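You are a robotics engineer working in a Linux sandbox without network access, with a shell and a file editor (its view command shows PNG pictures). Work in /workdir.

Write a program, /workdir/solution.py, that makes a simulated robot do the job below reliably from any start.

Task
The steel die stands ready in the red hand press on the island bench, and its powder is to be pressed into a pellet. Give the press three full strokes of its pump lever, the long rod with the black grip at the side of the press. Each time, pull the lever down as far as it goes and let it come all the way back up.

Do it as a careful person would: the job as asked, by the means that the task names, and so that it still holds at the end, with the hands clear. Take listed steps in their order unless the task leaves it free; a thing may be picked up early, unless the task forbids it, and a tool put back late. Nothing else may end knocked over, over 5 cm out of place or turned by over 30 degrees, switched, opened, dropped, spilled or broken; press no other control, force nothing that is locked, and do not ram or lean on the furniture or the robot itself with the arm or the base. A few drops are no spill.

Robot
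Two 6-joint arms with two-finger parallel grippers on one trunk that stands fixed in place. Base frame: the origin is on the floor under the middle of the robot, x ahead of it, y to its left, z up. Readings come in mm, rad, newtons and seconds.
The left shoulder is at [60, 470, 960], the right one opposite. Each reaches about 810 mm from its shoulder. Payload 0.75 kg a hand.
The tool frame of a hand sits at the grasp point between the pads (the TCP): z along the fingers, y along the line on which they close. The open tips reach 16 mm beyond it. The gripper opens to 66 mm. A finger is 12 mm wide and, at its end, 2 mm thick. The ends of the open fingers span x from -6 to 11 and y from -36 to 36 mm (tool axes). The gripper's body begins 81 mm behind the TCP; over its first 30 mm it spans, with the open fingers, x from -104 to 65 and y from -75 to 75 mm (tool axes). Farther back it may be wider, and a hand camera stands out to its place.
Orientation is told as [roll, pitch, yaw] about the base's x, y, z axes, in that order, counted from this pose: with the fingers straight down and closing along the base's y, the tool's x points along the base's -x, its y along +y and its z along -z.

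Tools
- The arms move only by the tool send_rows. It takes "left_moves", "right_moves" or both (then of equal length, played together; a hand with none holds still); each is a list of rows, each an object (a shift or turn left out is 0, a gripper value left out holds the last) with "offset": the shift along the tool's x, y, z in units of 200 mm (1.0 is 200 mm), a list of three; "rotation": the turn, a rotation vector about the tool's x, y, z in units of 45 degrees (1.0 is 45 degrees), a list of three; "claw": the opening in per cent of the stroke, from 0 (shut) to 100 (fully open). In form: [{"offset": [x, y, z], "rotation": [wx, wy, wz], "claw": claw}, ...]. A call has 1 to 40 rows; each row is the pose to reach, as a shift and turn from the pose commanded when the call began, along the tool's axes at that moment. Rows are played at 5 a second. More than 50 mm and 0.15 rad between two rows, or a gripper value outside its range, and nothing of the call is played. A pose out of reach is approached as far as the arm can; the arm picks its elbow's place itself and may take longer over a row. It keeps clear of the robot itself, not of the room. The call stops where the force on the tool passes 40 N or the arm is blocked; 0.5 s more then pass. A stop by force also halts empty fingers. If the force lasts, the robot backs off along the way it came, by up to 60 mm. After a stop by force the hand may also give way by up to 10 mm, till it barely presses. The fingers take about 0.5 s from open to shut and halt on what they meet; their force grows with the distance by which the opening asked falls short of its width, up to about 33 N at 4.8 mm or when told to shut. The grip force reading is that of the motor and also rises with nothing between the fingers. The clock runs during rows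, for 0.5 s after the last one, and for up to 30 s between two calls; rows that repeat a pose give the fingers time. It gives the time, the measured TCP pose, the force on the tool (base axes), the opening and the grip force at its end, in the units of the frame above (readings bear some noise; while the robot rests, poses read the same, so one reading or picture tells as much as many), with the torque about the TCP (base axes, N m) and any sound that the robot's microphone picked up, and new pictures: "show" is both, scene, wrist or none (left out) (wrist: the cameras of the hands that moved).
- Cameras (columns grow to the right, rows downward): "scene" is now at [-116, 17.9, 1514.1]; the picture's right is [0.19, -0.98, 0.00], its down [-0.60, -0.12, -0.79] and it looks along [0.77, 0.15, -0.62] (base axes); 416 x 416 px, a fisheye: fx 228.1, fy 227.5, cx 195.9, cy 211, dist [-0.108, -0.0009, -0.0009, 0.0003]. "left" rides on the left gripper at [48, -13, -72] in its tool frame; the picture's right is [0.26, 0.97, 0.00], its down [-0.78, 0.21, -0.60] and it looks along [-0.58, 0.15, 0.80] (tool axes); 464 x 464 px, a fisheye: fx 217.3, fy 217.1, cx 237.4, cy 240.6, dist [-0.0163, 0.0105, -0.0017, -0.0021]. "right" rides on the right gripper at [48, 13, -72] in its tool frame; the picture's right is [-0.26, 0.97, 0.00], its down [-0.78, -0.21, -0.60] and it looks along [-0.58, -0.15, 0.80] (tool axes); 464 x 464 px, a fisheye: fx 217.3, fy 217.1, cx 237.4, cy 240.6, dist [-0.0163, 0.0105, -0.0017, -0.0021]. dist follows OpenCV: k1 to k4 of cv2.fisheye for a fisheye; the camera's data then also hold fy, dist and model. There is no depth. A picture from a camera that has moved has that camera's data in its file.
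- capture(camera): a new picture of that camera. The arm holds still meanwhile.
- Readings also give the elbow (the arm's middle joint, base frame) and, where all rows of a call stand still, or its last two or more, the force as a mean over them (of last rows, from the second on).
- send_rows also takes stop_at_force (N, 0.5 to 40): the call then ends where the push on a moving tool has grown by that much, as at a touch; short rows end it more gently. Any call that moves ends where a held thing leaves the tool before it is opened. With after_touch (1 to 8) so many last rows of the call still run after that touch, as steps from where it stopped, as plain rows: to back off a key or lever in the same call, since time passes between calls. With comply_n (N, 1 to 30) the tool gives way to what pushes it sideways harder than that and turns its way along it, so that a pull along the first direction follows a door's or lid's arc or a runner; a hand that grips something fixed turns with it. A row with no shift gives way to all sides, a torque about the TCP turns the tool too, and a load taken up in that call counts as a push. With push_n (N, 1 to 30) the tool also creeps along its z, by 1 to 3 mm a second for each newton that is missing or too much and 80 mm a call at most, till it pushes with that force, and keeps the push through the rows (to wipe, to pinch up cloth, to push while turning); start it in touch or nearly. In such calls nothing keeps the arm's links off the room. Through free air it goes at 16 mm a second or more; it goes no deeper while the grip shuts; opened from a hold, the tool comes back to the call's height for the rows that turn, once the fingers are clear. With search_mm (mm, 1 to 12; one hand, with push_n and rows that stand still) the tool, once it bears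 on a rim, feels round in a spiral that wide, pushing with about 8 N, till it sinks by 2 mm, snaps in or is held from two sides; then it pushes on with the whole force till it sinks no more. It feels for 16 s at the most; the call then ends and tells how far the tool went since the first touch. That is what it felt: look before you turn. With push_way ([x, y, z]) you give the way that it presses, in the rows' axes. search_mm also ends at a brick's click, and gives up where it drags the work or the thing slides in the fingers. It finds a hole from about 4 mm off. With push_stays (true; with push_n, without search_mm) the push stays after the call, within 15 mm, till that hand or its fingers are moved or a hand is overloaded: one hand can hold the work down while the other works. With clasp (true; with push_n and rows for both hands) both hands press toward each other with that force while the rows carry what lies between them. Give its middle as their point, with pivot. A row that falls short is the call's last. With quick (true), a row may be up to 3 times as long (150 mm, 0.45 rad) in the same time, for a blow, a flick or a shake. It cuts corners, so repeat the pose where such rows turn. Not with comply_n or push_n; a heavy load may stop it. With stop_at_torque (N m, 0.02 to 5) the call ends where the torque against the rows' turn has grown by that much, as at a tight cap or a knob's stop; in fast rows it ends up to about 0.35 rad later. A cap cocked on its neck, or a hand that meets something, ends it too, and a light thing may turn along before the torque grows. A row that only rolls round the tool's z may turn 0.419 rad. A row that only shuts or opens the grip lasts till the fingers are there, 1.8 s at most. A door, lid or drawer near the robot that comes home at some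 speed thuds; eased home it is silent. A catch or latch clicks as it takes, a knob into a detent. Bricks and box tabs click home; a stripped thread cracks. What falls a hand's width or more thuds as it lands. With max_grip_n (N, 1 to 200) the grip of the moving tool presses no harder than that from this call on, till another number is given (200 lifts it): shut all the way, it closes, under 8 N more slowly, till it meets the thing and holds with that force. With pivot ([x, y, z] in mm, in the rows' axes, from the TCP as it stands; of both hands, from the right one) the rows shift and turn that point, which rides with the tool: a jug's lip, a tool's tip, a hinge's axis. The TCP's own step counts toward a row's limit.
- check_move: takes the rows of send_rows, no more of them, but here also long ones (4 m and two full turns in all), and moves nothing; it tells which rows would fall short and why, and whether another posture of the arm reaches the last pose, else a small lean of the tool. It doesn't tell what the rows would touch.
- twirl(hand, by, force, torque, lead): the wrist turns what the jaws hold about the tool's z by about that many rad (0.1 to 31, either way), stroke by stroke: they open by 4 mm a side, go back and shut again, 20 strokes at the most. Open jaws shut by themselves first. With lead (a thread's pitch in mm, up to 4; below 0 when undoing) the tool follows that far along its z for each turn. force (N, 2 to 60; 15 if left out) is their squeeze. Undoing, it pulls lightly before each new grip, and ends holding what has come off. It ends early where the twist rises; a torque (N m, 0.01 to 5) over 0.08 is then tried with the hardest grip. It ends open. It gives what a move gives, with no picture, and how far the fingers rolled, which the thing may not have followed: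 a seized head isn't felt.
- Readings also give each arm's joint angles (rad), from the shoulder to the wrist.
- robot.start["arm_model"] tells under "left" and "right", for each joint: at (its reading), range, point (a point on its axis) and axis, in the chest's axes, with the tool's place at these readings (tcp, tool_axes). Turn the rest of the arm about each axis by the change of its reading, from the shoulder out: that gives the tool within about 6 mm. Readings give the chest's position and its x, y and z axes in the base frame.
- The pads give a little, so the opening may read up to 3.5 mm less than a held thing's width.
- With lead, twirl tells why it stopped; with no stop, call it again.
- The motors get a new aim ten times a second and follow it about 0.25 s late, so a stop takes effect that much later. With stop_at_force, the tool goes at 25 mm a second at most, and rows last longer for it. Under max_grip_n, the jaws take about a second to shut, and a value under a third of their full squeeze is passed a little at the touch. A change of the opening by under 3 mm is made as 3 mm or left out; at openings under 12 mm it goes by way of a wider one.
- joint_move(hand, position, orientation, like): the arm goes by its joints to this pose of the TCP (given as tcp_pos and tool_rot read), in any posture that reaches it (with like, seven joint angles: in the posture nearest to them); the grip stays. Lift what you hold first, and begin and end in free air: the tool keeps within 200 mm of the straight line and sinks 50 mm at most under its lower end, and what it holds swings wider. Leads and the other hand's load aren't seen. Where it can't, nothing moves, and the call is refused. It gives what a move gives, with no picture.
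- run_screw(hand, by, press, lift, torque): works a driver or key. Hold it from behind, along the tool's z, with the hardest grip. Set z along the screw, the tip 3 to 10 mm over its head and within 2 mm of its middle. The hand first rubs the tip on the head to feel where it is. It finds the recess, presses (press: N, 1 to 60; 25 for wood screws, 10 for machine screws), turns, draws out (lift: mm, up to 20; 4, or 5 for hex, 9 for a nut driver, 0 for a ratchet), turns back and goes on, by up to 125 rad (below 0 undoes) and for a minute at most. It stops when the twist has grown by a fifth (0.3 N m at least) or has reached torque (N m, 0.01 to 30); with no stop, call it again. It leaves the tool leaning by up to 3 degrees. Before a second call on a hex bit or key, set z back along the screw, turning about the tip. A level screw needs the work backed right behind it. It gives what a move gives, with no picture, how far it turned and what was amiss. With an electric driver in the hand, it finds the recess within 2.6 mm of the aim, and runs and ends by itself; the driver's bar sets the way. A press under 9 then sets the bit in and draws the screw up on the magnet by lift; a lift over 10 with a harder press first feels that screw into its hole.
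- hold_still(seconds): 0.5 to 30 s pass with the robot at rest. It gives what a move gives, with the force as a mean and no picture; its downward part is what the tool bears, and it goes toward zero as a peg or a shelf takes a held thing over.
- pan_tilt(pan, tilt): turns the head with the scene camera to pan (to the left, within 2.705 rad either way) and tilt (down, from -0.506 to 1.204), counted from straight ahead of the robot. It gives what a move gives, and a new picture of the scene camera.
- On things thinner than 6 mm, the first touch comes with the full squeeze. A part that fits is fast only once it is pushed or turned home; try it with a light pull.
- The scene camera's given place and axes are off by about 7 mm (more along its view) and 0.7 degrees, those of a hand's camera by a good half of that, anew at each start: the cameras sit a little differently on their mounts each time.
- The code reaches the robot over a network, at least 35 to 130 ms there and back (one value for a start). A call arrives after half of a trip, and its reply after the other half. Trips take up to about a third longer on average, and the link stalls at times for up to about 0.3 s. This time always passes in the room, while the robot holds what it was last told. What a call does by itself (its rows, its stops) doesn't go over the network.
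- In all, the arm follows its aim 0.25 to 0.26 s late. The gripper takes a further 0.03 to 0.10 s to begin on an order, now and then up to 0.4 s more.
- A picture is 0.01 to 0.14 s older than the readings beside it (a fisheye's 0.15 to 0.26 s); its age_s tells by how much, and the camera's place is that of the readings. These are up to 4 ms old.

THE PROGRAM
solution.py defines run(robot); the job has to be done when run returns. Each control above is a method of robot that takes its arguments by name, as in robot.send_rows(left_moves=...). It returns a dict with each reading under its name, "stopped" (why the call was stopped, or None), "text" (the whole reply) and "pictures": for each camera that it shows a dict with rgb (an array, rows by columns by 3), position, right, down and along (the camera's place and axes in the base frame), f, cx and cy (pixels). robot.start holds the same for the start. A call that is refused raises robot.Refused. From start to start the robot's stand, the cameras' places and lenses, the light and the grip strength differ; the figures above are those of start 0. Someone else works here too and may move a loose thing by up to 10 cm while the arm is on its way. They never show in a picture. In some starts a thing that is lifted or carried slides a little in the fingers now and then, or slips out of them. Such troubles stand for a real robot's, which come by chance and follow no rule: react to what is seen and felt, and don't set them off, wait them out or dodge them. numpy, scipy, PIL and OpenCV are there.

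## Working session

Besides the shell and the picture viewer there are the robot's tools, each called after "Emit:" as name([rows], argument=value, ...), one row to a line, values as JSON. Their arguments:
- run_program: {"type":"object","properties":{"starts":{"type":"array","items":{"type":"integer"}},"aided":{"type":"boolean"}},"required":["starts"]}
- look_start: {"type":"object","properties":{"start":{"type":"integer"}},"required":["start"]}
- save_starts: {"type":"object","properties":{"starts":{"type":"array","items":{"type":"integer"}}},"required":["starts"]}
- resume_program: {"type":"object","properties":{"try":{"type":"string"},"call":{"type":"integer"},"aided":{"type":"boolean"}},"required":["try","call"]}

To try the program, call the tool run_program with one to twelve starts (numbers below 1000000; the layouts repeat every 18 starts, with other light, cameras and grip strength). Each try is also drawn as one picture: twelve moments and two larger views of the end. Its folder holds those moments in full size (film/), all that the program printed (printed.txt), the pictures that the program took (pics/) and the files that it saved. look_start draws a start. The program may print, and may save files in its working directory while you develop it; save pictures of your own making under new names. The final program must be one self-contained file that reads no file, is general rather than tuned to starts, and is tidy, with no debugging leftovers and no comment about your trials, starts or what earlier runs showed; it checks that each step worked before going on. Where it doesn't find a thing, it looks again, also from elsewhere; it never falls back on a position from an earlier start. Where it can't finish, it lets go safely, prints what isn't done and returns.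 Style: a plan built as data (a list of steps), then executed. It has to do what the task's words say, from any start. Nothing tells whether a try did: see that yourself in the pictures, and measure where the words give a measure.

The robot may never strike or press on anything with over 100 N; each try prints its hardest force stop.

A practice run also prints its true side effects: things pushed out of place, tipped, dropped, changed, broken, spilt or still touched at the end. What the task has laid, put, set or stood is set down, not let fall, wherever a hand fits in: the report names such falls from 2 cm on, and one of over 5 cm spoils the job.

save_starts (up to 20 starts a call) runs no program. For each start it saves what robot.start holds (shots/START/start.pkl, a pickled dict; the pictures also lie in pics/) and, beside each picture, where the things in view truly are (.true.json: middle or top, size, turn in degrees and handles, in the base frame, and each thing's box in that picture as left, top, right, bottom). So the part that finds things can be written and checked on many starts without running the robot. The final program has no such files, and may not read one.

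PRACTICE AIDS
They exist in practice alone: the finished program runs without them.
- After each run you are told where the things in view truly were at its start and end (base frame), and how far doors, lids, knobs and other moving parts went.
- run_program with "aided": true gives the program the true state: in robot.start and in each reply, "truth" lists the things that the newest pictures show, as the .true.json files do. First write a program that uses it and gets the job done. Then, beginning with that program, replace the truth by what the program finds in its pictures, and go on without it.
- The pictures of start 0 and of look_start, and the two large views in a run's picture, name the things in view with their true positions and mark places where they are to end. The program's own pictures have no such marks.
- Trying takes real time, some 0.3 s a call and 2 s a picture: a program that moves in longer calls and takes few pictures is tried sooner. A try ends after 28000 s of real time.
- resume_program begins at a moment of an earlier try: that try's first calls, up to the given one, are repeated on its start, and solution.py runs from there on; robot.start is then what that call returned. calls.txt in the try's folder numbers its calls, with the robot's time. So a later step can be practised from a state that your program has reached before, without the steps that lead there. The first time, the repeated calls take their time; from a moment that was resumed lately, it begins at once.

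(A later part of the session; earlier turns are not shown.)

View /workdir/dev/zoom.png

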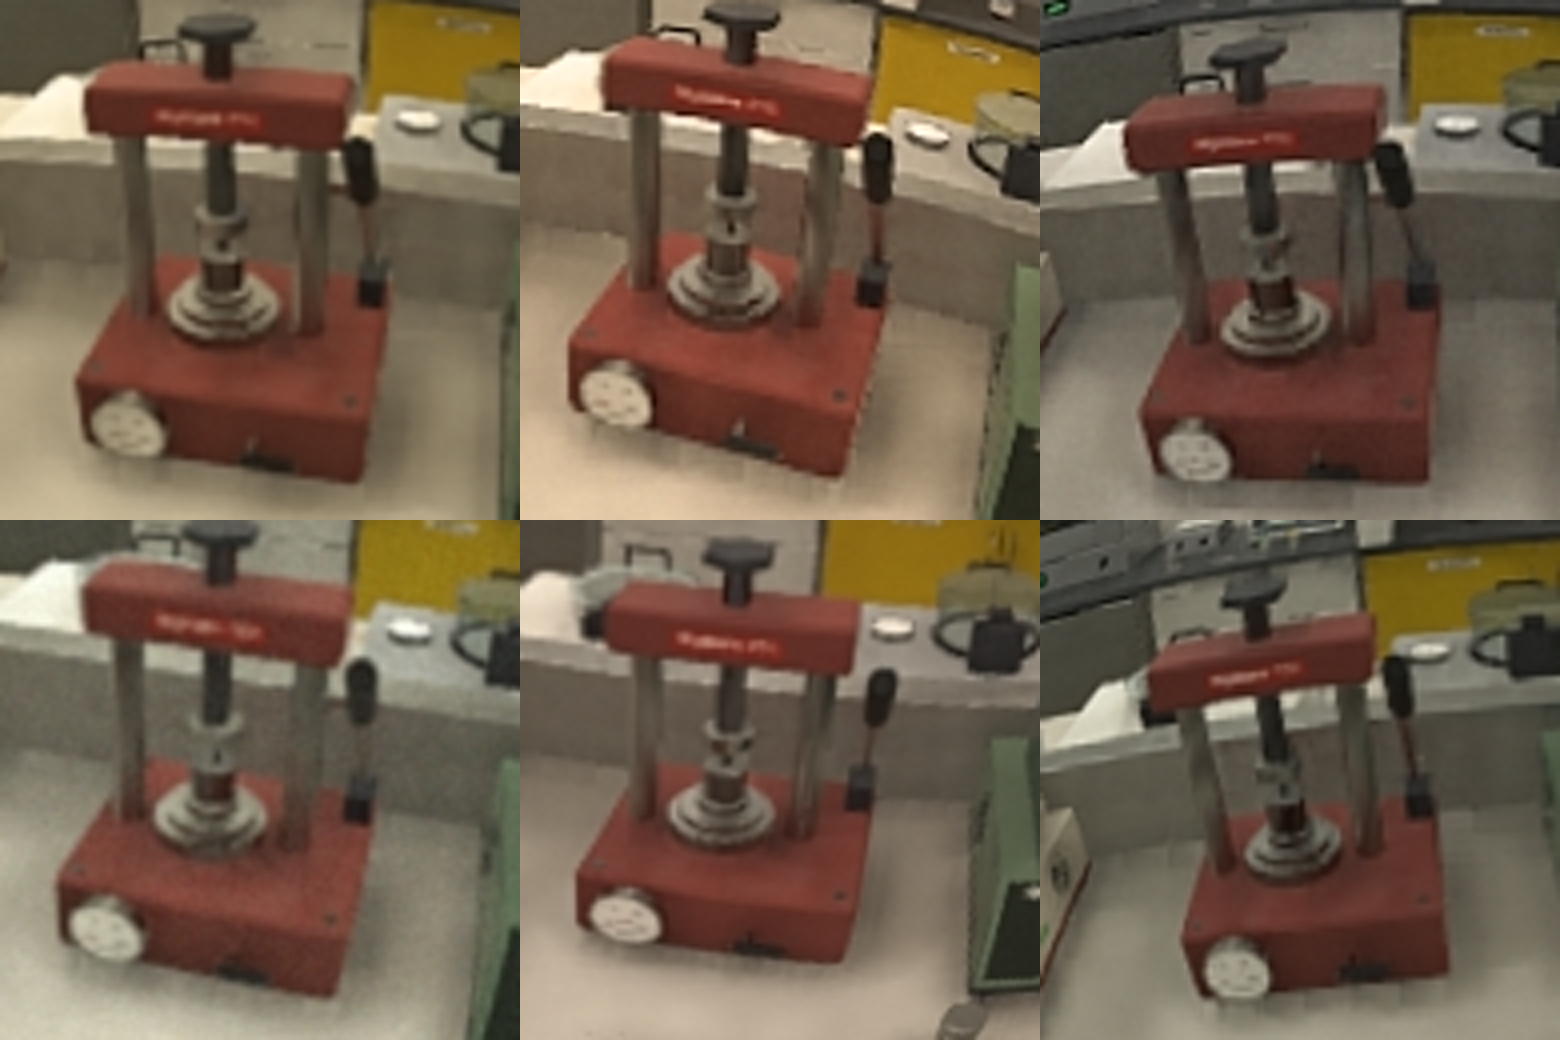

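```bash
cd /workdir; cat > dev/kin.py <<'EOF'
import numpy as np, pickle
from scipy.spatial.transform import Rotation as Rot
R0=np.diag([-1.,1,-1])
def unit(v): v=np.asarray(v,float); return v/np.linalg.norm(v)
def rot(v): return Rot.from_rotvec(v).as_matrix()
class Arm:
    def __init__(s,start,side):
        m=start['arm_model'][side]; s.o=np.array(start['chest position'])
        s.at=np.array(m['at']); s.rng=np.array(m['range']); s.pt=np.array(m['point'])+s.o; s.ax=np.array(m['axis'])
        s.tcp=np.array(m['tcp'])+s.o; s.R=np.array(m['tool_axes']).T
        s.idx=[i for i in range(7) if np.linalg.norm(s.ax[i])>.5]
    def fk(s,q):
        R=np.eye(3);t=np.zeros(3);pts=[];axs=[]
        for i in s.idx:
            a=unit(s.ax[i]); pts.append(R@s.pt[i]+t); axs.append(R@a)
            Ri=rot(a*(q[i]-s.at[i])); t=t+R@(s.pt[i]-Ri@s.pt[i]); R=R@Ri
        p=R@s.tcp+t
        J=np.array([np.r_[np.cross(a,p-c),a*200] for a,c in zip(axs,pts)]).T
        return p,R@s.R,J,pts
    def ik(s,p,R,q):
        q=np.array(q,float)
        for _ in range(60):
            pp,RR,J,_=s.fk(q)
            e=np.r_[p-pp,200*Rot.from_matrix(R@RR.T).as_rotvec()]
            if np.linalg.norm(e)<.3: break
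            d=J.T@np.linalg.solve(J@J.T+100*np.eye(6),e)
            d*=min(1,.4/np.abs(d).max())
            q[s.idx]+=d; q=np.clip(q,s.rng[:,0],s.rng[:,1])
        return q,np.linalg.norm(e)
if __name__=='__main__':
    np.set_printoptions(precision=2,suppress=True,linewidth=200)
    st=pickle.load(open('shots/0/start.pkl','rb')); A=Arm(st,'left')
    for P in ([675,70,1035],[775,20,1035]):
      P=np.array(P,float); u=unit([-210,0,198]); G=P+288*u
      for yaw in (-20,-40,-60):
        for pit in (0,15,30):
          for sg in (1,-1):
            z=np.array([np.cos(np.radians(yaw))*np.cos(np.radians(pit)),np.sin(np.radians(yaw))*np.cos(np.radians(pit)),-np.sin(np.radians(pit))])
            y=sg*unit(np.cross(u,z)); R=np.c_[np.cross(y,z),y,z]
            q=np.array([.7,.3,0,1.2,0,.5,0 if sg>0 else 2.5]); out=[]
            for th in (0,15,30,36):
                T=rot(np.array([0,-1,0])*np.radians(th))
                q,e=A.ik(P+T@(G-P),T@R,q); out.append((q[A.idx].copy(),round(e,1)))
            print(P[0],yaw,pit,sg,'y',y,'ang z,-u %.0f'%np.degrees(np.arccos(-z@u)),out[0][0],out[0][1],out[1][0],out[2][0],out[2][1])
EOF
python3 dev/kin.py
```

```text
675.0 -20 0 1 y [0.32 0.88 0.34] ang z,-u 47 [ 0.99  0.13  1.5  -1.65  0.64  1.32] 0.0 [ 1.07  0.15  1.85 -2.26  0.97  1.89] [ 1.09  0.36  2.   -2.53  1.42  2.12] 0.0
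675.0 -20 0 -1 y [-0.32 -0.88 -0.34] ang z,-u 47 [ 0.99  0.13  1.5  -1.63  0.64  3.05] 277.6 [ 1.07  0.15  1.84 -2.26  0.96  3.05] [ 1.09  0.36  2.   -2.53  1.42  3.05] 441.5
675.0 -20 15 1 y [0.42 0.8  0.44] ang z,-u 33 [ 0.98  0.15  1.3  -1.02  0.73  0.59] 0.2 [ 1.09  0.09  1.75 -1.82  0.79  1.37] [ 1.14  0.24  1.99 -2.28  1.16  1.82] 0.1
675.0 -20 15 -1 y [-0.42 -0.8  -0.44] ang z,-u 33 [ 0.98  0.15  1.29 -1.01  0.73  3.05] 133.6 [ 1.09  0.09  1.74 -1.81  0.78  3.05] [ 1.14  0.24  1.98 -2.27  1.15  3.05] 380.9
675.0 -20 30 1 y [0.57 0.55 0.61] ang z,-u 21 [ 0.95  0.26  0.98 -0.61  1.03 -0.11] 0.3 [ 1.09  0.09  1.57 -1.27  0.78  0.55] [ 1.17  0.15  1.91 -1.92  0.95  1.21] 0.0
675.0 -20 30 -1 y [-0.57 -0.55 -0.61] ang z,-u 21 [ 0.95  0.26  0.98 -0.61  1.03  3.04] 0.0 [ 1.09  0.09  1.57 -1.26  0.78  3.05] [ 1.17  0.15  1.9  -1.92  0.95  3.05] 258.5
675.0 -40 0 1 y [0.53 0.63 0.56] ang z,-u 56 [ 0.82  0.04  1.61 -2.14  0.15  1.55] 0.2 [ 0.9   0.04  1.96 -2.83  0.66  2.09] [ 0.93  0.23  2.13 -2.98  1.19  2.07] 0.0
675.0 -40 0 -1 y [-0.53 -0.63 -0.56] ang z,-u 56 [ 0.82  0.04  1.61  0.96 -0.15  1.58] 0.2 [ 0.9   0.04  1.96  0.31 -0.66  2.09] [ 0.93  0.23  2.13  0.16 -1.19  2.07] 0.0
675.0 -40 15 1 y [0.61 0.46 0.65] ang z,-u 44 [ 0.82  0.06  1.41 -0.32  0.38 -0.4 ] 0.0 [ 0.93 -0.02  1.85 -2.22  0.33  1.36] [ 0.99  0.1   2.11 -2.72  0.84  1.74] 0.0
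675.0 -40 15 -1 y [-0.61 -0.46 -0.65] ang z,-u 44 [ 0.82  0.06  1.41 -0.32  0.38  2.74] 0.0 [ 0.93 -0.02  1.84 -2.14  0.31  3.05] [ 0.99  0.1   2.11 -2.71  0.83  3.05] 364.2
675.0 -40 30 1 y [0.68 0.16 0.72] ang z,-u 34 [ 0.81  0.17  1.1  -0.14  0.83 -0.83] 0.2 [ 0.95 -0.01  1.67 -0.92  0.39 -0.17] [ 1.04  0.03  2.02 -2.21  0.56  1.03] 0.1
675.0 -40 30 -1 y [-0.68 -0.16 -0.72] ang z,-u 34 [ 0.81  0.17  1.1  -0.13  0.82  2.31] 0.0 [ 0.95 -0.01  1.67 -0.92  0.39  2.97] [ 1.04  0.03  2.01 -2.19  0.55  3.05] 220.4
675.0 -60 0 1 y [0.64 0.37 0.68] ang z,-u 69 [ 0.64  0.07  1.57  1.74  0.41 -2.5 ] 0.1 [ 0.71  0.04  1.91  2.5   0.62 -3.05] [ 0.74  0.16  2.11  2.72  1.01 -3.05] 192.9
675.0 -60 0 -1 y [-0.64 -0.37 -0.68] ang z,-u 69 [0.64 0.07 1.57 1.74 0.42 0.64] 0.0 [ 0.71  0.04  1.92  2.51  0.62 -0.38] [ 0.74  0.17  2.11  2.72  1.02 -0.88] 0.0
675.0 -60 15 1 y [0.68 0.17 0.72] ang z,-u 58 [ 0.65  0.1   1.37  0.82  0.54 -1.69] 0.0 [ 0.74 -0.02  1.81  1.89  0.27 -3.  ] [ 0.8   0.03  2.1   2.79  0.6  -3.05] 214.9
675.0 -60 15 -1 y [-0.68 -0.17 -0.72] ang z,-u 58 [0.65 0.1  1.37 0.83 0.54 1.45] 0.2 [ 0.74 -0.02  1.81  1.89  0.28  0.14] [ 0.8   0.04  2.1   2.8   0.61 -1.  ] 0.0
675.0 -60 30 1 y [ 0.68 -0.09  0.72] ang z,-u 49 [ 0.66  0.2   1.06  0.42  0.91 -1.46] 0.1 [ 0.78 -0.01  1.64  0.42  0.36 -1.69] [ 0.87 -0.03  2.   -0.01 -0.18 -1.44] 0.2
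675.0 -60 30 -1 y [-0.68  0.09 -0.72] ang z,-u 49 [0.66 0.2  1.06 0.42 0.91 1.68] 0.0 [ 0.78 -0.01  1.64  0.43  0.36  1.44] [ 0.87 -0.03  2.   -0.02 -0.18  1.71] 0.2
775.0 -20 0 1 y [0.32 0.88 0.34] ang z,-u 47 [ 0.88  0.51  0.92 -1.34  0.54  0.96] 0.1 [ 0.94  0.45  1.39 -2.28  0.77  1.85] [ 0.95  0.6   1.56 -2.62  1.2   2.11] 0.0
775.0 -20 0 -1 y [-0.32 -0.88 -0.34] ang z,-u 47 [ 0.87  0.52  0.91 -1.32  0.54  3.05] 203.4 [ 0.94  0.45  1.39 -2.27  0.76  3.05] [ 0.95  0.6   1.56 -2.62  1.19  3.05] 438.5
775.0 -20 15 1 y [0.42 0.8  0.44] ang z,-u 33 [ 0.87  0.64  0.52 -0.7   0.84  0.18] 0.0 [ 0.95  0.41  1.29 -1.72  0.62  1.2 ] [ 0.99  0.49  1.57 -2.34  0.95  1.78] 0.0
775.0 -20 15 -1 y [-0.42 -0.8  -0.44] ang z,-u 33 [ 0.87  0.65  0.51 -0.69  0.85  3.05] 53.1 [ 0.95  0.41  1.28 -1.7   0.62  3.05] [ 0.99  0.49  1.57 -2.34  0.95  3.05] 372.8
775.0 -20 30 1 y [0.57 0.55 0.61] ang z,-u 21 [ 0.85  0.64  0.43 -0.45  1.1  -0.31] 32.2 [ 0.95  0.43  1.07 -1.06  0.72  0.26] [ 1.01  0.43  1.49 -1.91  0.77  1.1 ] 0.0
775.0 -20 30 -1 y [-0.57 -0.55 -0.61] ang z,-u 21 [ 0.85  0.6   0.52 -0.46  1.05  2.85] 30.3 [ 0.95  0.44  1.07 -1.06  0.72  3.05] [ 1.01  0.43  1.49 -1.9   0.76  3.05] 235.5
775.0 -40 0 1 y [0.53 0.63 0.56] ang z,-u 56 [ 0.74  0.43  1.07 -0.47  0.09 -0.14] 0.2 [ 0.8   0.36  1.5   0.17 -0.5  -0.93] [ 0.82  0.49  1.68  0.05 -1.   -1.  ] 0.0
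775.0 -40 0 -1 y [-0.53 -0.63 -0.56] ang z,-u 56 [ 0.74  0.43  1.07 -0.46  0.09  3.  ] 0.2 [ 0.8   0.36  1.5   0.17 -0.5   2.21] [ 0.82  0.49  1.68  0.05 -1.    2.14] 0.0
775.0 -40 15 1 y [0.61 0.46 0.65] ang z,-u 44 [ 0.74  0.51  0.76 -0.07  0.57 -0.66] 0.1 [ 0.82  0.32  1.4  -2.08  0.17  1.19] [ 0.86  0.38  1.69 -2.85  0.67  1.82] 0.1
775.0 -40 15 -1 y [-0.61 -0.46 -0.65] ang z,-u 44 [ 0.74  0.51  0.76 -0.07  0.57  2.48] 0.0 [ 0.82  0.32  1.37 -1.81  0.14  3.05] [ 0.86  0.38  1.69 -2.84  0.66  3.05] 379.2
775.0 -40 30 1 y [0.68 0.16 0.72] ang z,-u 34 [ 0.74  0.57  0.55 -0.04  0.94 -0.94] 18.5 [ 0.83  0.35  1.19 -0.51  0.41 -0.61] [ 0.9   0.32  1.6  -2.24  0.39  1.  ] 0.1
775.0 -40 30 -1 y [-0.68 -0.16 -0.72] ang z,-u 34 [ 0.74  0.62  0.43 -0.04  1.02  2.2 ] 20.4 [ 0.83  0.35  1.19 -0.51  0.41  2.53] [ 0.9   0.32  1.59 -2.2   0.38  3.05] 209.4
775.0 -60 0 1 y [0.64 0.37 0.68] ang z,-u 69 [ 0.6   0.49  0.97  1.33  0.46 -2.05] 0.1 [ 0.65  0.38  1.43  2.27  0.55 -3.05] [ 0.67  0.46  1.64  2.58  0.88 -3.05] 160.3
775.0 -60 0 -1 y [-0.64 -0.37 -0.68] ang z,-u 69 [0.6  0.49 0.97 1.33 0.46 1.09] 0.0 [ 0.65  0.38  1.43  2.28  0.55 -0.13] [ 0.67  0.46  1.64  2.59  0.89 -0.72] 0.1
775.0 -60 15 1 y [0.68 0.17 0.72] ang z,-u 58 [ 0.6   0.6   0.6   0.64  0.77 -1.45] 0.1 [ 0.67  0.34  1.33  1.45  0.33 -2.55] [ 0.71  0.35  1.65  2.54  0.51 -3.05] 166.5
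775.0 -60 15 -1 y [-0.68 -0.17 -0.72] ang z,-u 58 [0.6  0.6  0.6  0.64 0.77 1.69] 0.0 [0.67 0.34 1.33 1.45 0.33 0.59] [ 0.72  0.35  1.65  2.56  0.52 -0.76] 0.1
775.0 -60 30 1 y [ 0.68 -0.09  0.72] ang z,-u 49 [ 0.62  0.63  0.43  0.39  1.08 -1.39] 28.9 [ 0.71  0.37  1.11  0.44  0.52 -1.71] [ 0.77  0.29  1.55  1.96  0.12 -3.05] 76.0
775.0 -60 30 -1 y [-0.68  0.09 -0.72] ang z,-u 49 [0.62 0.83 0.03 0.36 1.27 1.83] 30.7 [0.73 1.22 0.03 0.24 2.2  2.03] [0.79 1.22 0.03 0.16 2.2  1.93] 401.8
```

```bash
cd /workdir; cat > dev/head.py <<'EOF'
import numpy as np, pickle, json
from scipy.spatial.transform import Rotation as Rot
np.set_printoptions(precision=2,suppress=True,linewidth=200)
R0=np.diag([-1.,1,-1])
def unit(v): v=np.asarray(v,float); return v/np.linalg.norm(v)
def rot(v): return Rot.from_rotvec(v).as_matrix()
def toR(rpy): return Rot.from_euler('xyz',rpy).as_matrix()@R0
def toE(R): return [float(a) for a in Rot.from_matrix(R@R0).as_euler('xyz')]
def lever(r):
    t=r.get('truth')
    if isinstance(t,dict): t=t.get('things',t)
    for x in t or []:
        if 'pump' in x['name']: return x
def aim(yaw,pit,u,sg=1):
    z=np.array([np.cos(np.radians(yaw))*np.cos(np.radians(pit)),np.sin(np.radians(yaw))*np.cos(np.radians(pit)),-np.sin(np.radians(pit))])
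    y=sg*unit(np.cross(u,z)); return np.c_[np.cross(y,z),y,z]
class Hand:
    def __init__(s,robot,side):
        s.robot=robot;s.side=side;s.r=robot.start;s.p,s.R=s.pose()
    def pose(s): return np.array(s.r[s.side+'_tcp_pos']),toR(s.r[s.side+'_tool_rot'])
    def rows(s,poses,claw=None):
        out=[]
        for p,R in poses:
            row={'offset':(s.R.T@(p-s.p)/200).tolist(),'rotation':(Rot.from_matrix(s.R.T@R).as_rotvec()/(np.pi/4)).tolist()}
            if claw is not None: row['claw']=claw
            out.append(row)
        return out
    def play(s,poses,claw=None,**k):
        s.r=s.robot.send_rows(**{s.side+'_moves':s.rows(poses,claw)},**k)
        s.p,s.R=poses[-1]
        return s.r
    def go(s,p,R,step=30,**k):
        w=Rot.from_matrix(R@s.R.T).as_rotvec()
        n=int(max(1,np.ceil(np.linalg.norm(p-s.p)/step),np.ceil(np.linalg.norm(w)/.1)))
        return s.play([(s.p+(p-s.p)*i/n,rot(w*i/n)@s.R) for i in range(1,n+1)],**k)
    def jm(s,p,R,like=None):
        k={} if like is None else {'like':list(map(float,like))}
        s.r=s.robot.joint_move(hand=s.side,position=list(map(float,p)),orientation=toE(R),**k); s.p,s.R=p,R
    def log(s,tag):
        p,R=s.pose(); L=lever(s.r)
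        print(tag,'t',s.r['clock'],'p',p,'lag',p-s.p,'rlag',np.degrees(Rot.from_matrix(R@s.R.T).as_rotvec()),'F',s.r[s.side+'_force'],'T',s.r[s.side+'_torque'],'w',s.r[s.side+'_grip_width'],s.r[s.side+'_finger_force'],'q',np.array(s.r[s.side+'_joint angles']),'stop',s.r['stopped'],'LEVER',L and (L['now'],L['handles']))
EOF
cat dev/head.py > solution.py; cat >> solution.py <<'EOF'
def run(robot):
    print(robot.start.get('truth'))
    L=lever(robot.start); P=np.array(L['pivot']);G=np.array(L['handles'][0]);u=unit(G-P)
    h=Hand(robot,'left'); g=Hand(robot,'right')
    r=robot.pan_tilt(pan=0.15,tilt=0.5)
    print(r['text'])
    R=aim(-25,10,u)
    h.jm(G-200*R[:,2],R,like=[1,.1,0,1.5,-1.5,.6,1.]); h.log('pre200')
    print(h.r['text'])
    r=robot.capture(camera='left'); print(r['text']); print(r.keys())
    for d in (140,90,50,25):
        h.go(G-d*R[:,2],R,show='both'); h.log(f'pre{d}')
    h.go(G-200*R[:,2],R)
    z=unit([0.3,1,-0.6]); x=unit(np.cross(np.cross(z,[0,0,-1]),z)); R2=np.c_[x,np.cross(z,x),z]
    g.jm(np.array([420,-200,1330.]),R2); g.log('right')
    robot.capture(camera='right')
    robot.capture(camera='scene')
EOF
```

```text
(no output)
```

Emit:
run_program(starts=[0], aided=true)

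```text
start 0: the program ran to its end; ended at 11 s after 11 calls; force stops 0; side effects: none; picture: runs/003_start0/film.png
truly, at the start (base frame, mm): pellet press pump handle middle [519.0, 70.0, 1182.0], turned to -0.0 degrees (shut 0.0, open 30.0); ball mill start button middle [458.0, -462.0, 986.0], slid to -0.0 (shut 0.0, open 3.0); ball mill time dial middle [450.0, -400.0, 984.0], turned to -0.0 degrees (shut 0.0, open 100.0); powder vial middle [360.0, -530.0, 930.0], turned -90.0 degrees; polished weld mount middle [360.0, 490.0, 909.0], turned -90.0 degrees; hardness tester start button middle [460.0, 585.0, 978.0], slid to -0.0 (shut 0.0, open 3.0); micro spatula middle [360.0, -374.0, 901.0], turned -84.0 degrees; indenter middle [570.0, 670.0, 1198.0], slid to 0.0 (shut 0.0, open 62.0); mill hood middle [612.0, -290.0, 1103.0], turned to -0.0 degrees (shut 0.0, open 80.0); ball mill power switch middle [456.0, -190.0, 987.0], turned to -7.0 degrees (shut -7.0, open 7.0); hardness tester load dial middle [640.0, 585.0, 1290.0], turned to -0.0 degrees (shut 0.0, open 120.0); stirring rod middle [340.0, 150.0, 903.0], turned -88.0 degrees; pellet die middle [600.0, 210.0, 1056.0], turned 90.0 degrees; pellet press ram middle [600.0, 210.0, 1016.0], slid to -0.0 (shut 0.0, open 12.0); balance pan middle [597.0, -770.0, 993.0], turned -90.0 degrees
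truly, at the end (base frame, mm): pellet press pump handle middle [519.0, 70.0, 1182.0], turned to -0.0 degrees (shut 0.0, open 30.0); mill hood middle [612.0, -290.0, 1103.0], turned to -0.0 degrees (shut 0.0, open 80.0); ball mill power switch middle [456.0, -190.0, 987.0], turned to -7.0 degrees (shut -7.0, open 7.0); pellet press release valve middle [456.0, 138.0, 945.0], turned to -0.0 degrees (shut 0.0, open 90.0); stirring rod middle [340.0, 150.0, 903.0], turned -88.0 degrees; ball mill time dial middle [450.0, -400.0, 984.0], turned to -0.0 degrees (shut 0.0, open 100.0); pellet die middle [600.0, 210.0, 1056.0], turned 90.0 degrees; milling jar middle [360.0, -70.0, 929.0], turned -90.0 degrees; pellet press ram middle [600.0, 210.0, 1016.0], slid to -0.0 (shut 0.0, open 12.0); ball mill start button middle [458.0, -462.0, 986.0], slid to -0.0 (shut 0.0, open 3.0)
truly, parts that move: pellet press pump handle turns from 0 (shut) to 30 (open) degrees: -0 at the start, -0 to -0 on the way, -0 at the end; ball mill start button slides from 0 (shut) to 3 (open) mm: -0 at the start, -0 to -0 on the way, -0 at the end; ball mill time dial turns from 0 (shut) to 100 (open) degrees: -0 at the start, -0 to -0 on the way, -0 at the end; hardness tester start button slides from 0 (shut) to 3 (open) mm: -0 at the start, -0 to -0 on the way, -0 at the end; indenter slides from 0 (shut) to 62 (open) mm: 0 at the start, 0 to 0 on the way, 0 at the end; mill hood turns from 0 (shut) to 80 (open) degrees: -0 at the start, -0 to -0 on the way, -0 at the end; ball mill power switch turns from -7 (shut) to 7 (open) degrees: -7 at the start, -7 to -7 on the way, -7 at the end; hardness tester load dial turns from 0 (shut) to 120 (open) degrees: -0 at the start, -0 to -0 on the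 way, -0 at the end
3, -1.5]
right_torque: [-0.11, -0.26, -0.06]
right_grip_width: 66.0
right_finger_force: 0.1
right_joint angles: [-0.002, -0.335, 0.0, 1.585, 0.003, 1.901, -0.003]
right_elbow: [17.0, -469.8, 1263.0]
chest position: [-0.0, -0.2, 960.0]
chest axes: [[1.0, 0.0, 0.0], [0.0, 1.0, 0.0], [0.0, 0.0, 1.0]]
head pan, tilt: [0.15, 0.501]
pre200 t 3.4 p [ 288.6  149.9 1259.5] lag [ 2.11 -3.34 -8.23] rlag [1.04 0.89 0.51] F [2.0, -7.8, 7.7] T [0.11, 0.21, 0.36] w 66.0 0.2 q [ 1.36 -0.37  0.    1.81 -1.25  0.99  0.77] stop None LEVER (-0.0, [[465.0, 70.0, 1233.0]])
clock: 3.4
left_tcp_pos: [288.6, 149.9, 1259.5]
left_tool_rot: [1.185, -1.026, -1.662]
left_force: [2.0, -7.8, 7.7]
left_torque: [0.11, 0.21, 0.36]
left_grip_width: 66.0
left_finger_force: 0.2
left_joint angles: [1.363, -0.37, 0.0, 1.815, -1.246, 0.988, 0.77]
left_elbow: [49.2, 522.0, 1260.9]
right_tcp_pos: [300.3, -470.1, 1158.3]
right_tool_rot: [0.003, 0.007, 0.002]
right_force: [-1.1, 0.6, -1.2]
right_torque: [-0.11, -0.23, -0.05]
right_grip_width: 66.0
right_finger_force: 0.0
right_joint angles: [-0.003, -0.335, 0.0, 1.583, 0.003, 1.901, -0.003]
right_elbow: [17.0, -469.8, 1263.0]
chest position: [-0.0, -0.2, 960.0]
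chest axes: [[1.0, 0.0, 0.0], [0.0, 1.0, 0.0], [0.0, 0.0, 1.0]]
head pan, tilt: [0.15, 0.499]
taken
dict_keys(['stopped', 'text', 'taken', 'truth', 'pictures'])
pre140 t 4.7 p [ 338.7  128.9 1250.4] lag [-1.34  0.63 -6.91] rlag [0.68 0.72 0.28] F [-6.1, 9.5, -8.2] T [0.09, -0.03, 0.34] w 66.0 0.2 q [ 1.2  -0.26  0.    1.76 -1.23  0.81  0.77] stop None LEVER (-0.0, [[465.0, 70.0, 1233.0]])
pre90 t 5.7 p [ 383.1  108.1 1241.2] lag [-1.57  0.64 -7.43] rlag [0.63 0.78 0.3 ] F [-6.9, 10.2, -6.6] T [0.15, -0.04, 0.37] w 66.0 0.2 q [ 1.09 -0.14  0.    1.67 -1.21  0.7   0.76] stop None LEVER (-0.0, [[465.0, 70.0, 1233.0]])
pre50 t 6.6 p [ 419.1   91.2 1233.2] lag [-1.27  0.39 -8.48] rlag [0.7  0.86 0.32] F [-8.7, 9.7, -6.2] T [0.11, 0.0, 0.38] w 66.0 0.0 q [ 1.02 -0.04  0.    1.58 -1.19  0.63  0.73] stop None LEVER (-0.0, [[465.0, 70.0, 1233.0]])
pre25 t 7.4 p [ 441.2   80.3 1227.9] lag [-1.49 -0.1  -9.44] rlag [0.7  0.92 0.34] F [-9.6, 11.3, -6.7] T [0.2, 0.03, 0.37] w 66.0 0.1 q [ 0.99  0.03  0.    1.51 -1.18  0.6   0.72] stop None LEVER (-0.0, [[465.0, 70.0, 1233.0]])
right t 10.8 p [ 422.5 -202.  1321.7] lag [ 2.5 -2.  -8.3] rlag [-0.99  1.45 -0.49] F [-16.0, -6.7, -17.1] T [-0.38, 0.23, 0.12] w 66.0 0.2 q [ 0.32  0.09  0.    0.88  0.78  1.47 -0.72] stop None LEVER (-0.0, [[465.0, 70.0, 1233.0]])
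```

```bash
cd /workdir; ls runs/003_start0 runs/003_start0/pics; cat runs/003_start0/calls.txt; head -c 1500 runs/003_start0/printed.txt
```

```text
runs/003_start0:
calls.txt
film
film.png
pics
printed.txt
solution.py

runs/003_start0/pics:
000_left.json
000_left.png
000_right.json
000_right.png
000_scene.json
000_scene.png
001_scene.json
001_scene.png
003_left.json
003_left.png
004_left.json
004_left.png
004_scene.json
004_scene.png
005_left.json
005_left.png
005_scene.json
005_scene.png
006_left.json
006_left.png
006_scene.json
006_scene.png
007_left.json
007_left.png
007_scene.json
007_scene.png
010_right.json
010_right.png
011_scene.json
011_scene.png
1 1.2 s pan_tilt
2 3.4 s joint_move
3 3.5 s capture
4 4.7 s send_rows
5 5.7 s send_rows
6 6.6 s send_rows
7 7.4 s send_rows
8 9.2 s send_rows
9 10.8 s joint_move
10 10.9 s capture
11 10.9 s capture
[{'name': 'pellet press pump handle', 'centre': [519.0, 70.0, 1182.0], 'handles': [[465.0, 70.0, 1233.0]], 'moves': 'turns', 'axis': [0.0, -1.0, 0.0], 'pivot': [675.0, 70.0, 1035.0], 'now': -0.0, 'shut_open': [0.0, 30.0]}, {'name': 'ball mill start button', 'centre': [458.0, -462.0, 986.0], 'handles': [[455.0, -462.0, 988.0]], 'moves': 'slides', 'axis': [0.86, 0.0, -0.51], 'now': -0.0, 'shut_open': [0.0, 3.0]}, {'name': 'ball mill time dial', 'centre': [450.0, -400.0, 984.0], 'handles': [[448.0, -400.0, 985.0]], 'moves': 'turns', 'axis': [0.86, 0.0, -0.51], 'pivot': [459.0, -400.0, 978.0], 'now': -0.0, 'shut_open': [0.0, 100.0]}, {'name': 'powder vial', 'centre': [360.0, -530.0, 930.0], 'size': [27.0, 26.0, 60.0], 'yaw': -90.0, 'tilt': 0, 'foot_top_z': [900.0, 960.0]}, {'name': 'polished weld mount', 'centre': [360.0, 490.0, 909.0], 'size': [30.0, 29.0, 18.0], 'yaw': -90.0, 'tilt': 0, 'foot_top_z': [900.0, 918.0]}, {'name':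 'hardness tester start button', 'centre': [460.0, 585.0, 978.0], 'handles': [[457.0, 585.0, 980.0]], 'moves': 'slides', 'axis': [0.8, 0.0, -0.6], 'now': -0.0, 'shut_open': [0.0, 3.0]}, {'name': 'micro spatula', 'centre': [360.0, -374.0, 901.0], 'size': [148.0, 8.0, 3.0], 'yaw': -84.0, 'tilt': 0, 'foot_top_z': [900.0, 903.0]}, {'name': 'indenter', 'centre': [570.0, 670.0, 1198.0], 'moves': 'slides', 'axis': [0.0, 0.0, -1.0], 'now': 0.0, 'shut_open': [0.0, 62.0]}, {'name': 'mill hood', 'centre': [612.0, -290.0, 1103.0], 'handles': [[473.0, -290.0, 1100.0]], 
```

View /workdir/runs/003_start0/film.png

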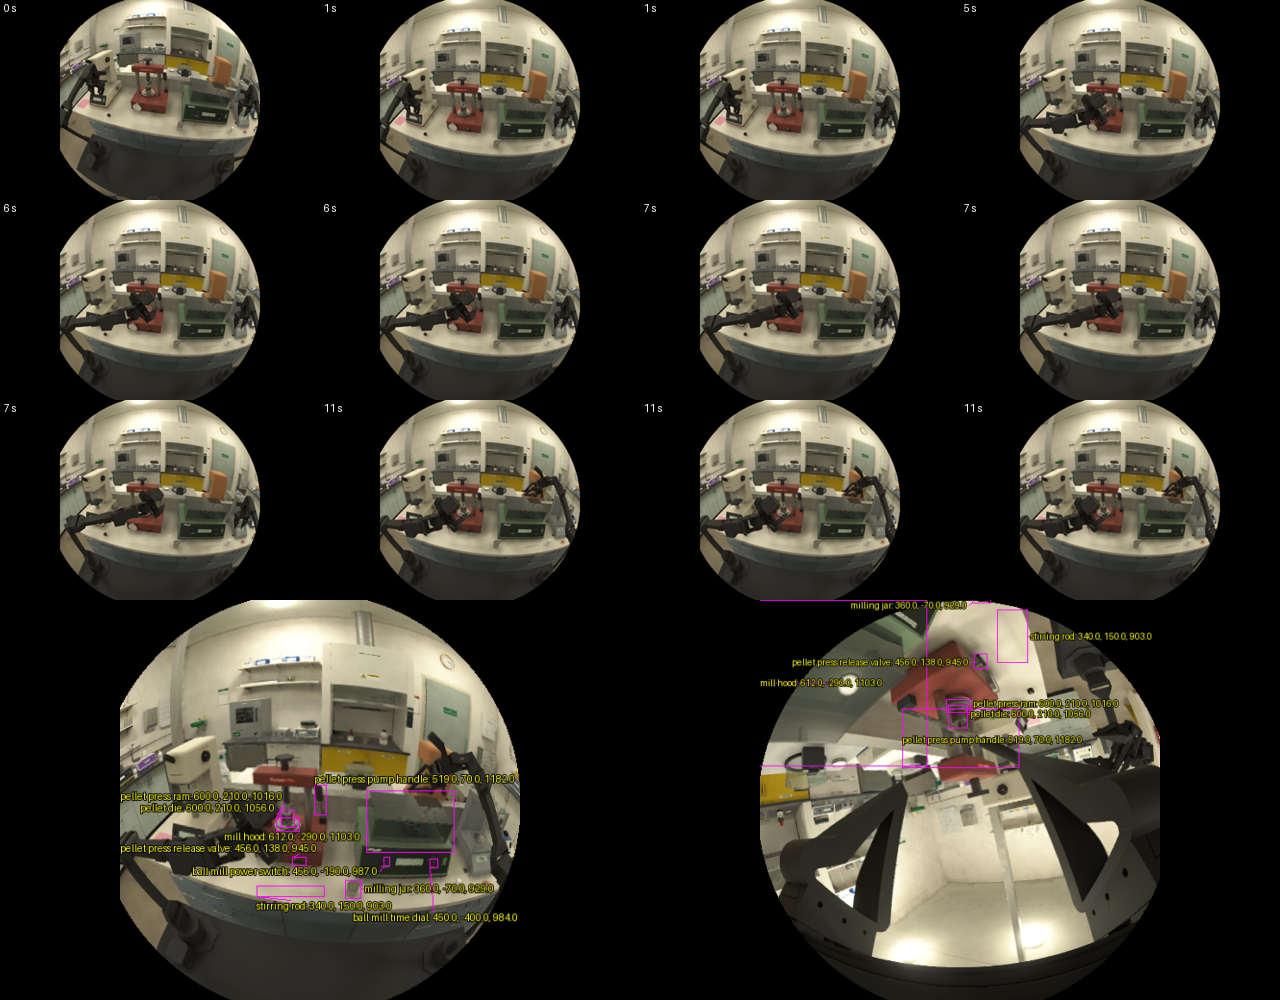

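```bash
cd /workdir; cat > dev/sheet.py <<'EOF'
import sys,cv2,numpy as np
def sheet(files,out,cols=3,scale=1.0):
    ims=[]
    for f in files:
        im=cv2.imread(f); im=cv2.resize(im,(int(464*scale),int(464*scale)),interpolation=cv2.INTER_CUBIC if scale>1 else cv2.INTER_AREA)
        cv2.putText(im,'/'.join(f.split('/')[-3::2]),(3,14),0,0.45,(0,255,255),1); ims.append(im)
    while len(ims)%cols: ims.append(np.zeros_like(ims[0]))
    cv2.imwrite(out,np.vstack([np.hstack(ims[i:i+cols]) for i in range(0,len(ims),cols)]))
if __name__=='__main__': sheet(sys.argv[3:],'dev/sheet.png',int(sys.argv[1]),float(sys.argv[2]))
EOF
d=runs/003_start0/pics; python3 dev/sheet.py 3 1.1 $d/003_left.png $d/004_left.png $d/005_left.png $d/006_left.png $d/007_left.png $d/010_right.png
```

```text
(no output)
```

View /workdir/dev/sheet.png

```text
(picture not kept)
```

```bash
cd /workdir; cat > dev/cam.py <<'EOF'
import numpy as np, json, cv2
def load(png):
    c=json.load(open(png[:-4]+'.json')); c={k:(np.array(v) if isinstance(v,list) else v) for k,v in c.items()}
    c['rgb']=cv2.imread(png)[:,:,::-1].copy(); return c
def proj(c,X):
    X=np.atleast_2d(X)-c['position']; A=np.array([c['right'],c['down'],c['along']]); v=X@A.T
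    r=np.hypot(v[:,0],v[:,1]); th=np.arctan2(r,v[:,2]); k=c['dist']
    d=th*(1+k[0]*th**2+k[1]*th**4+k[2]*th**6+k[3]*th**8)/np.maximum(r,1e-9)
    return np.c_[c['cx']+c['f']*d*v[:,0],c['cy']+c['fy']*d*v[:,1]]
def ray(c,px):
    px=np.atleast_2d(px).astype(float); x=(px[:,0]-c['cx'])/c['f']; y=(px[:,1]-c['cy'])/c['fy']; d=np.hypot(x,y); k=c['dist']; th=d.copy()
    for _ in range(20): th=d/(1+k[0]*th**2+k[1]*th**4+k[2]*th**6+k[3]*th**8)
    s=np.sin(th)/np.maximum(d,1e-9)
    return np.c_[x*s,y*s,np.cos(th)]@np.array([c['right'],c['down'],c['along']])
EOF
cat > dev/ov.py <<'EOF'
import sys; sys.path.insert(0,'dev')
from cam import *
P=np.array([675,70,1035.]);G=np.array([465,70,1233.]);u=(G-P)/np.linalg.norm(G-P)
ims=[]
for f in ['003_left','005_left','007_left','010_right']:
    c=load(f'runs/003_start0/pics/{f}.png'); S=3
    im=cv2.resize(c['rgb'][:,:,::-1],None,fx=S,fy=S,interpolation=cv2.INTER_CUBIC)
    im=(255*(im/255.)**.6).astype(np.uint8)
    for r in range(0,361,20):
        p=(proj(c,P+r*u)[0]+.5)*S; cv2.circle(im,tuple(map(int,p)),3,(0,255,0),-1); 
        if r%40==0: cv2.putText(im,str(r),(int(p[0])+5,int(p[1])),0,.5,(255,0,0),1)
    ims.append(im[0:900,500:1000] if 'left' in f else im[100:1000,500:1100])
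cv2.imwrite('dev/ov.png',np.hstack(ims))
EOF
python3 dev/ov.py
```

```text
(no output)
```

View /workdir/dev/ov.png

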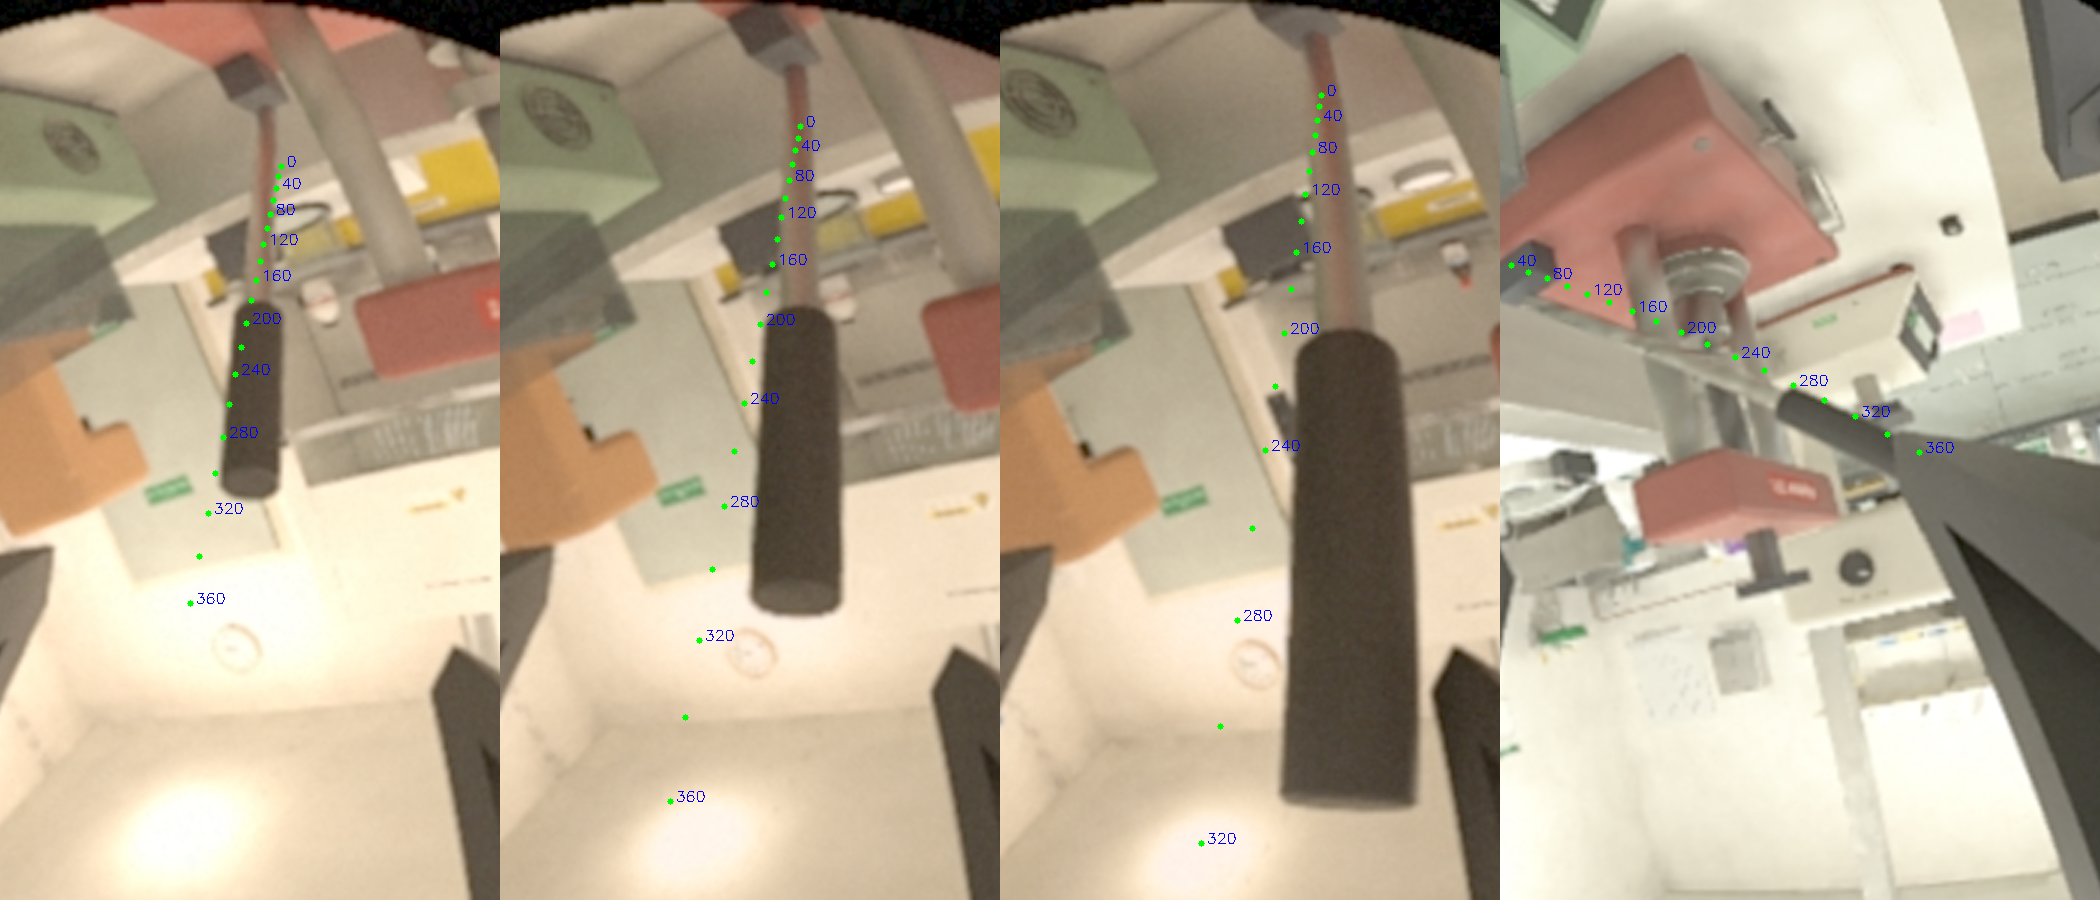

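```bash
cd /workdir; cat > dev/ov2.py <<'EOF'
import sys,pickle; sys.path.insert(0,'dev')
from cam import *
def shot(s):
    d=pickle.load(open(f'shots/{s}/start.pkl','rb'))
    t=json.load(open(f'shots/{s}/pics/000_scene.true.json'))['things']
    L=[x for x in t if 'pump' in x['name']][0]
    return d['pictures']['scene'],np.array(L['pivot']),np.array(L['handles'][0])
def box(lo,hi):
    E=[]
    for a in range(3):
        for i in (0,1):
            for j in (0,1):
                p=np.zeros(3);q=np.zeros(3);b,c=[k for k in range(3) if k!=a]
                p[a]=lo[a];q[a]=hi[a];p[b]=q[b]=(lo,hi)[i][b];p[c]=q[c]=(lo,hi)[j][c];E.append((p,q))
    return E
if __name__=='__main__':
  ims=[]
  for s in [0,3,6,9,10,13,14,15]:
    c,P,G=shot(s);u=(G-P)/np.linalg.norm(G-P);S=4
    im=cv2.resize(c['rgb'][:,:,::-1],None,fx=S,fy=S,interpolation=cv2.INTER_CUBIC)
    im=(255*(im/255.)**.7).astype(np.uint8)
    o=P-np.array([675,70,1035])
    for p,q in box([480,60,900],[720,340,990])+box([560,90,1210],[640,330,1260]):
        pts=(proj(c,o+np.linspace(p,q,8))+.5)*S; cv2.polylines(im,[pts.astype(np.int32)],False,(0,255,0),1)
    for r in (0,100,200,240,288,330):
        p=(proj(c,P+r*u)[0]+.5)*S; cv2.circle(im,tuple(map(int,p)),2,(0,255,255),-1)
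    x,y=((proj(c,o+[580,180,1090])[0]+.5)*S).astype(int)
    ims.append(im[y-250:y+250,x-220:x+220])
  cv2.imwrite('dev/ov.png',np.vstack([np.hstack(ims[:4]),np.hstack(ims[4:])]))
EOF
python3 dev/ov2.py
```

```text
(no output)
```

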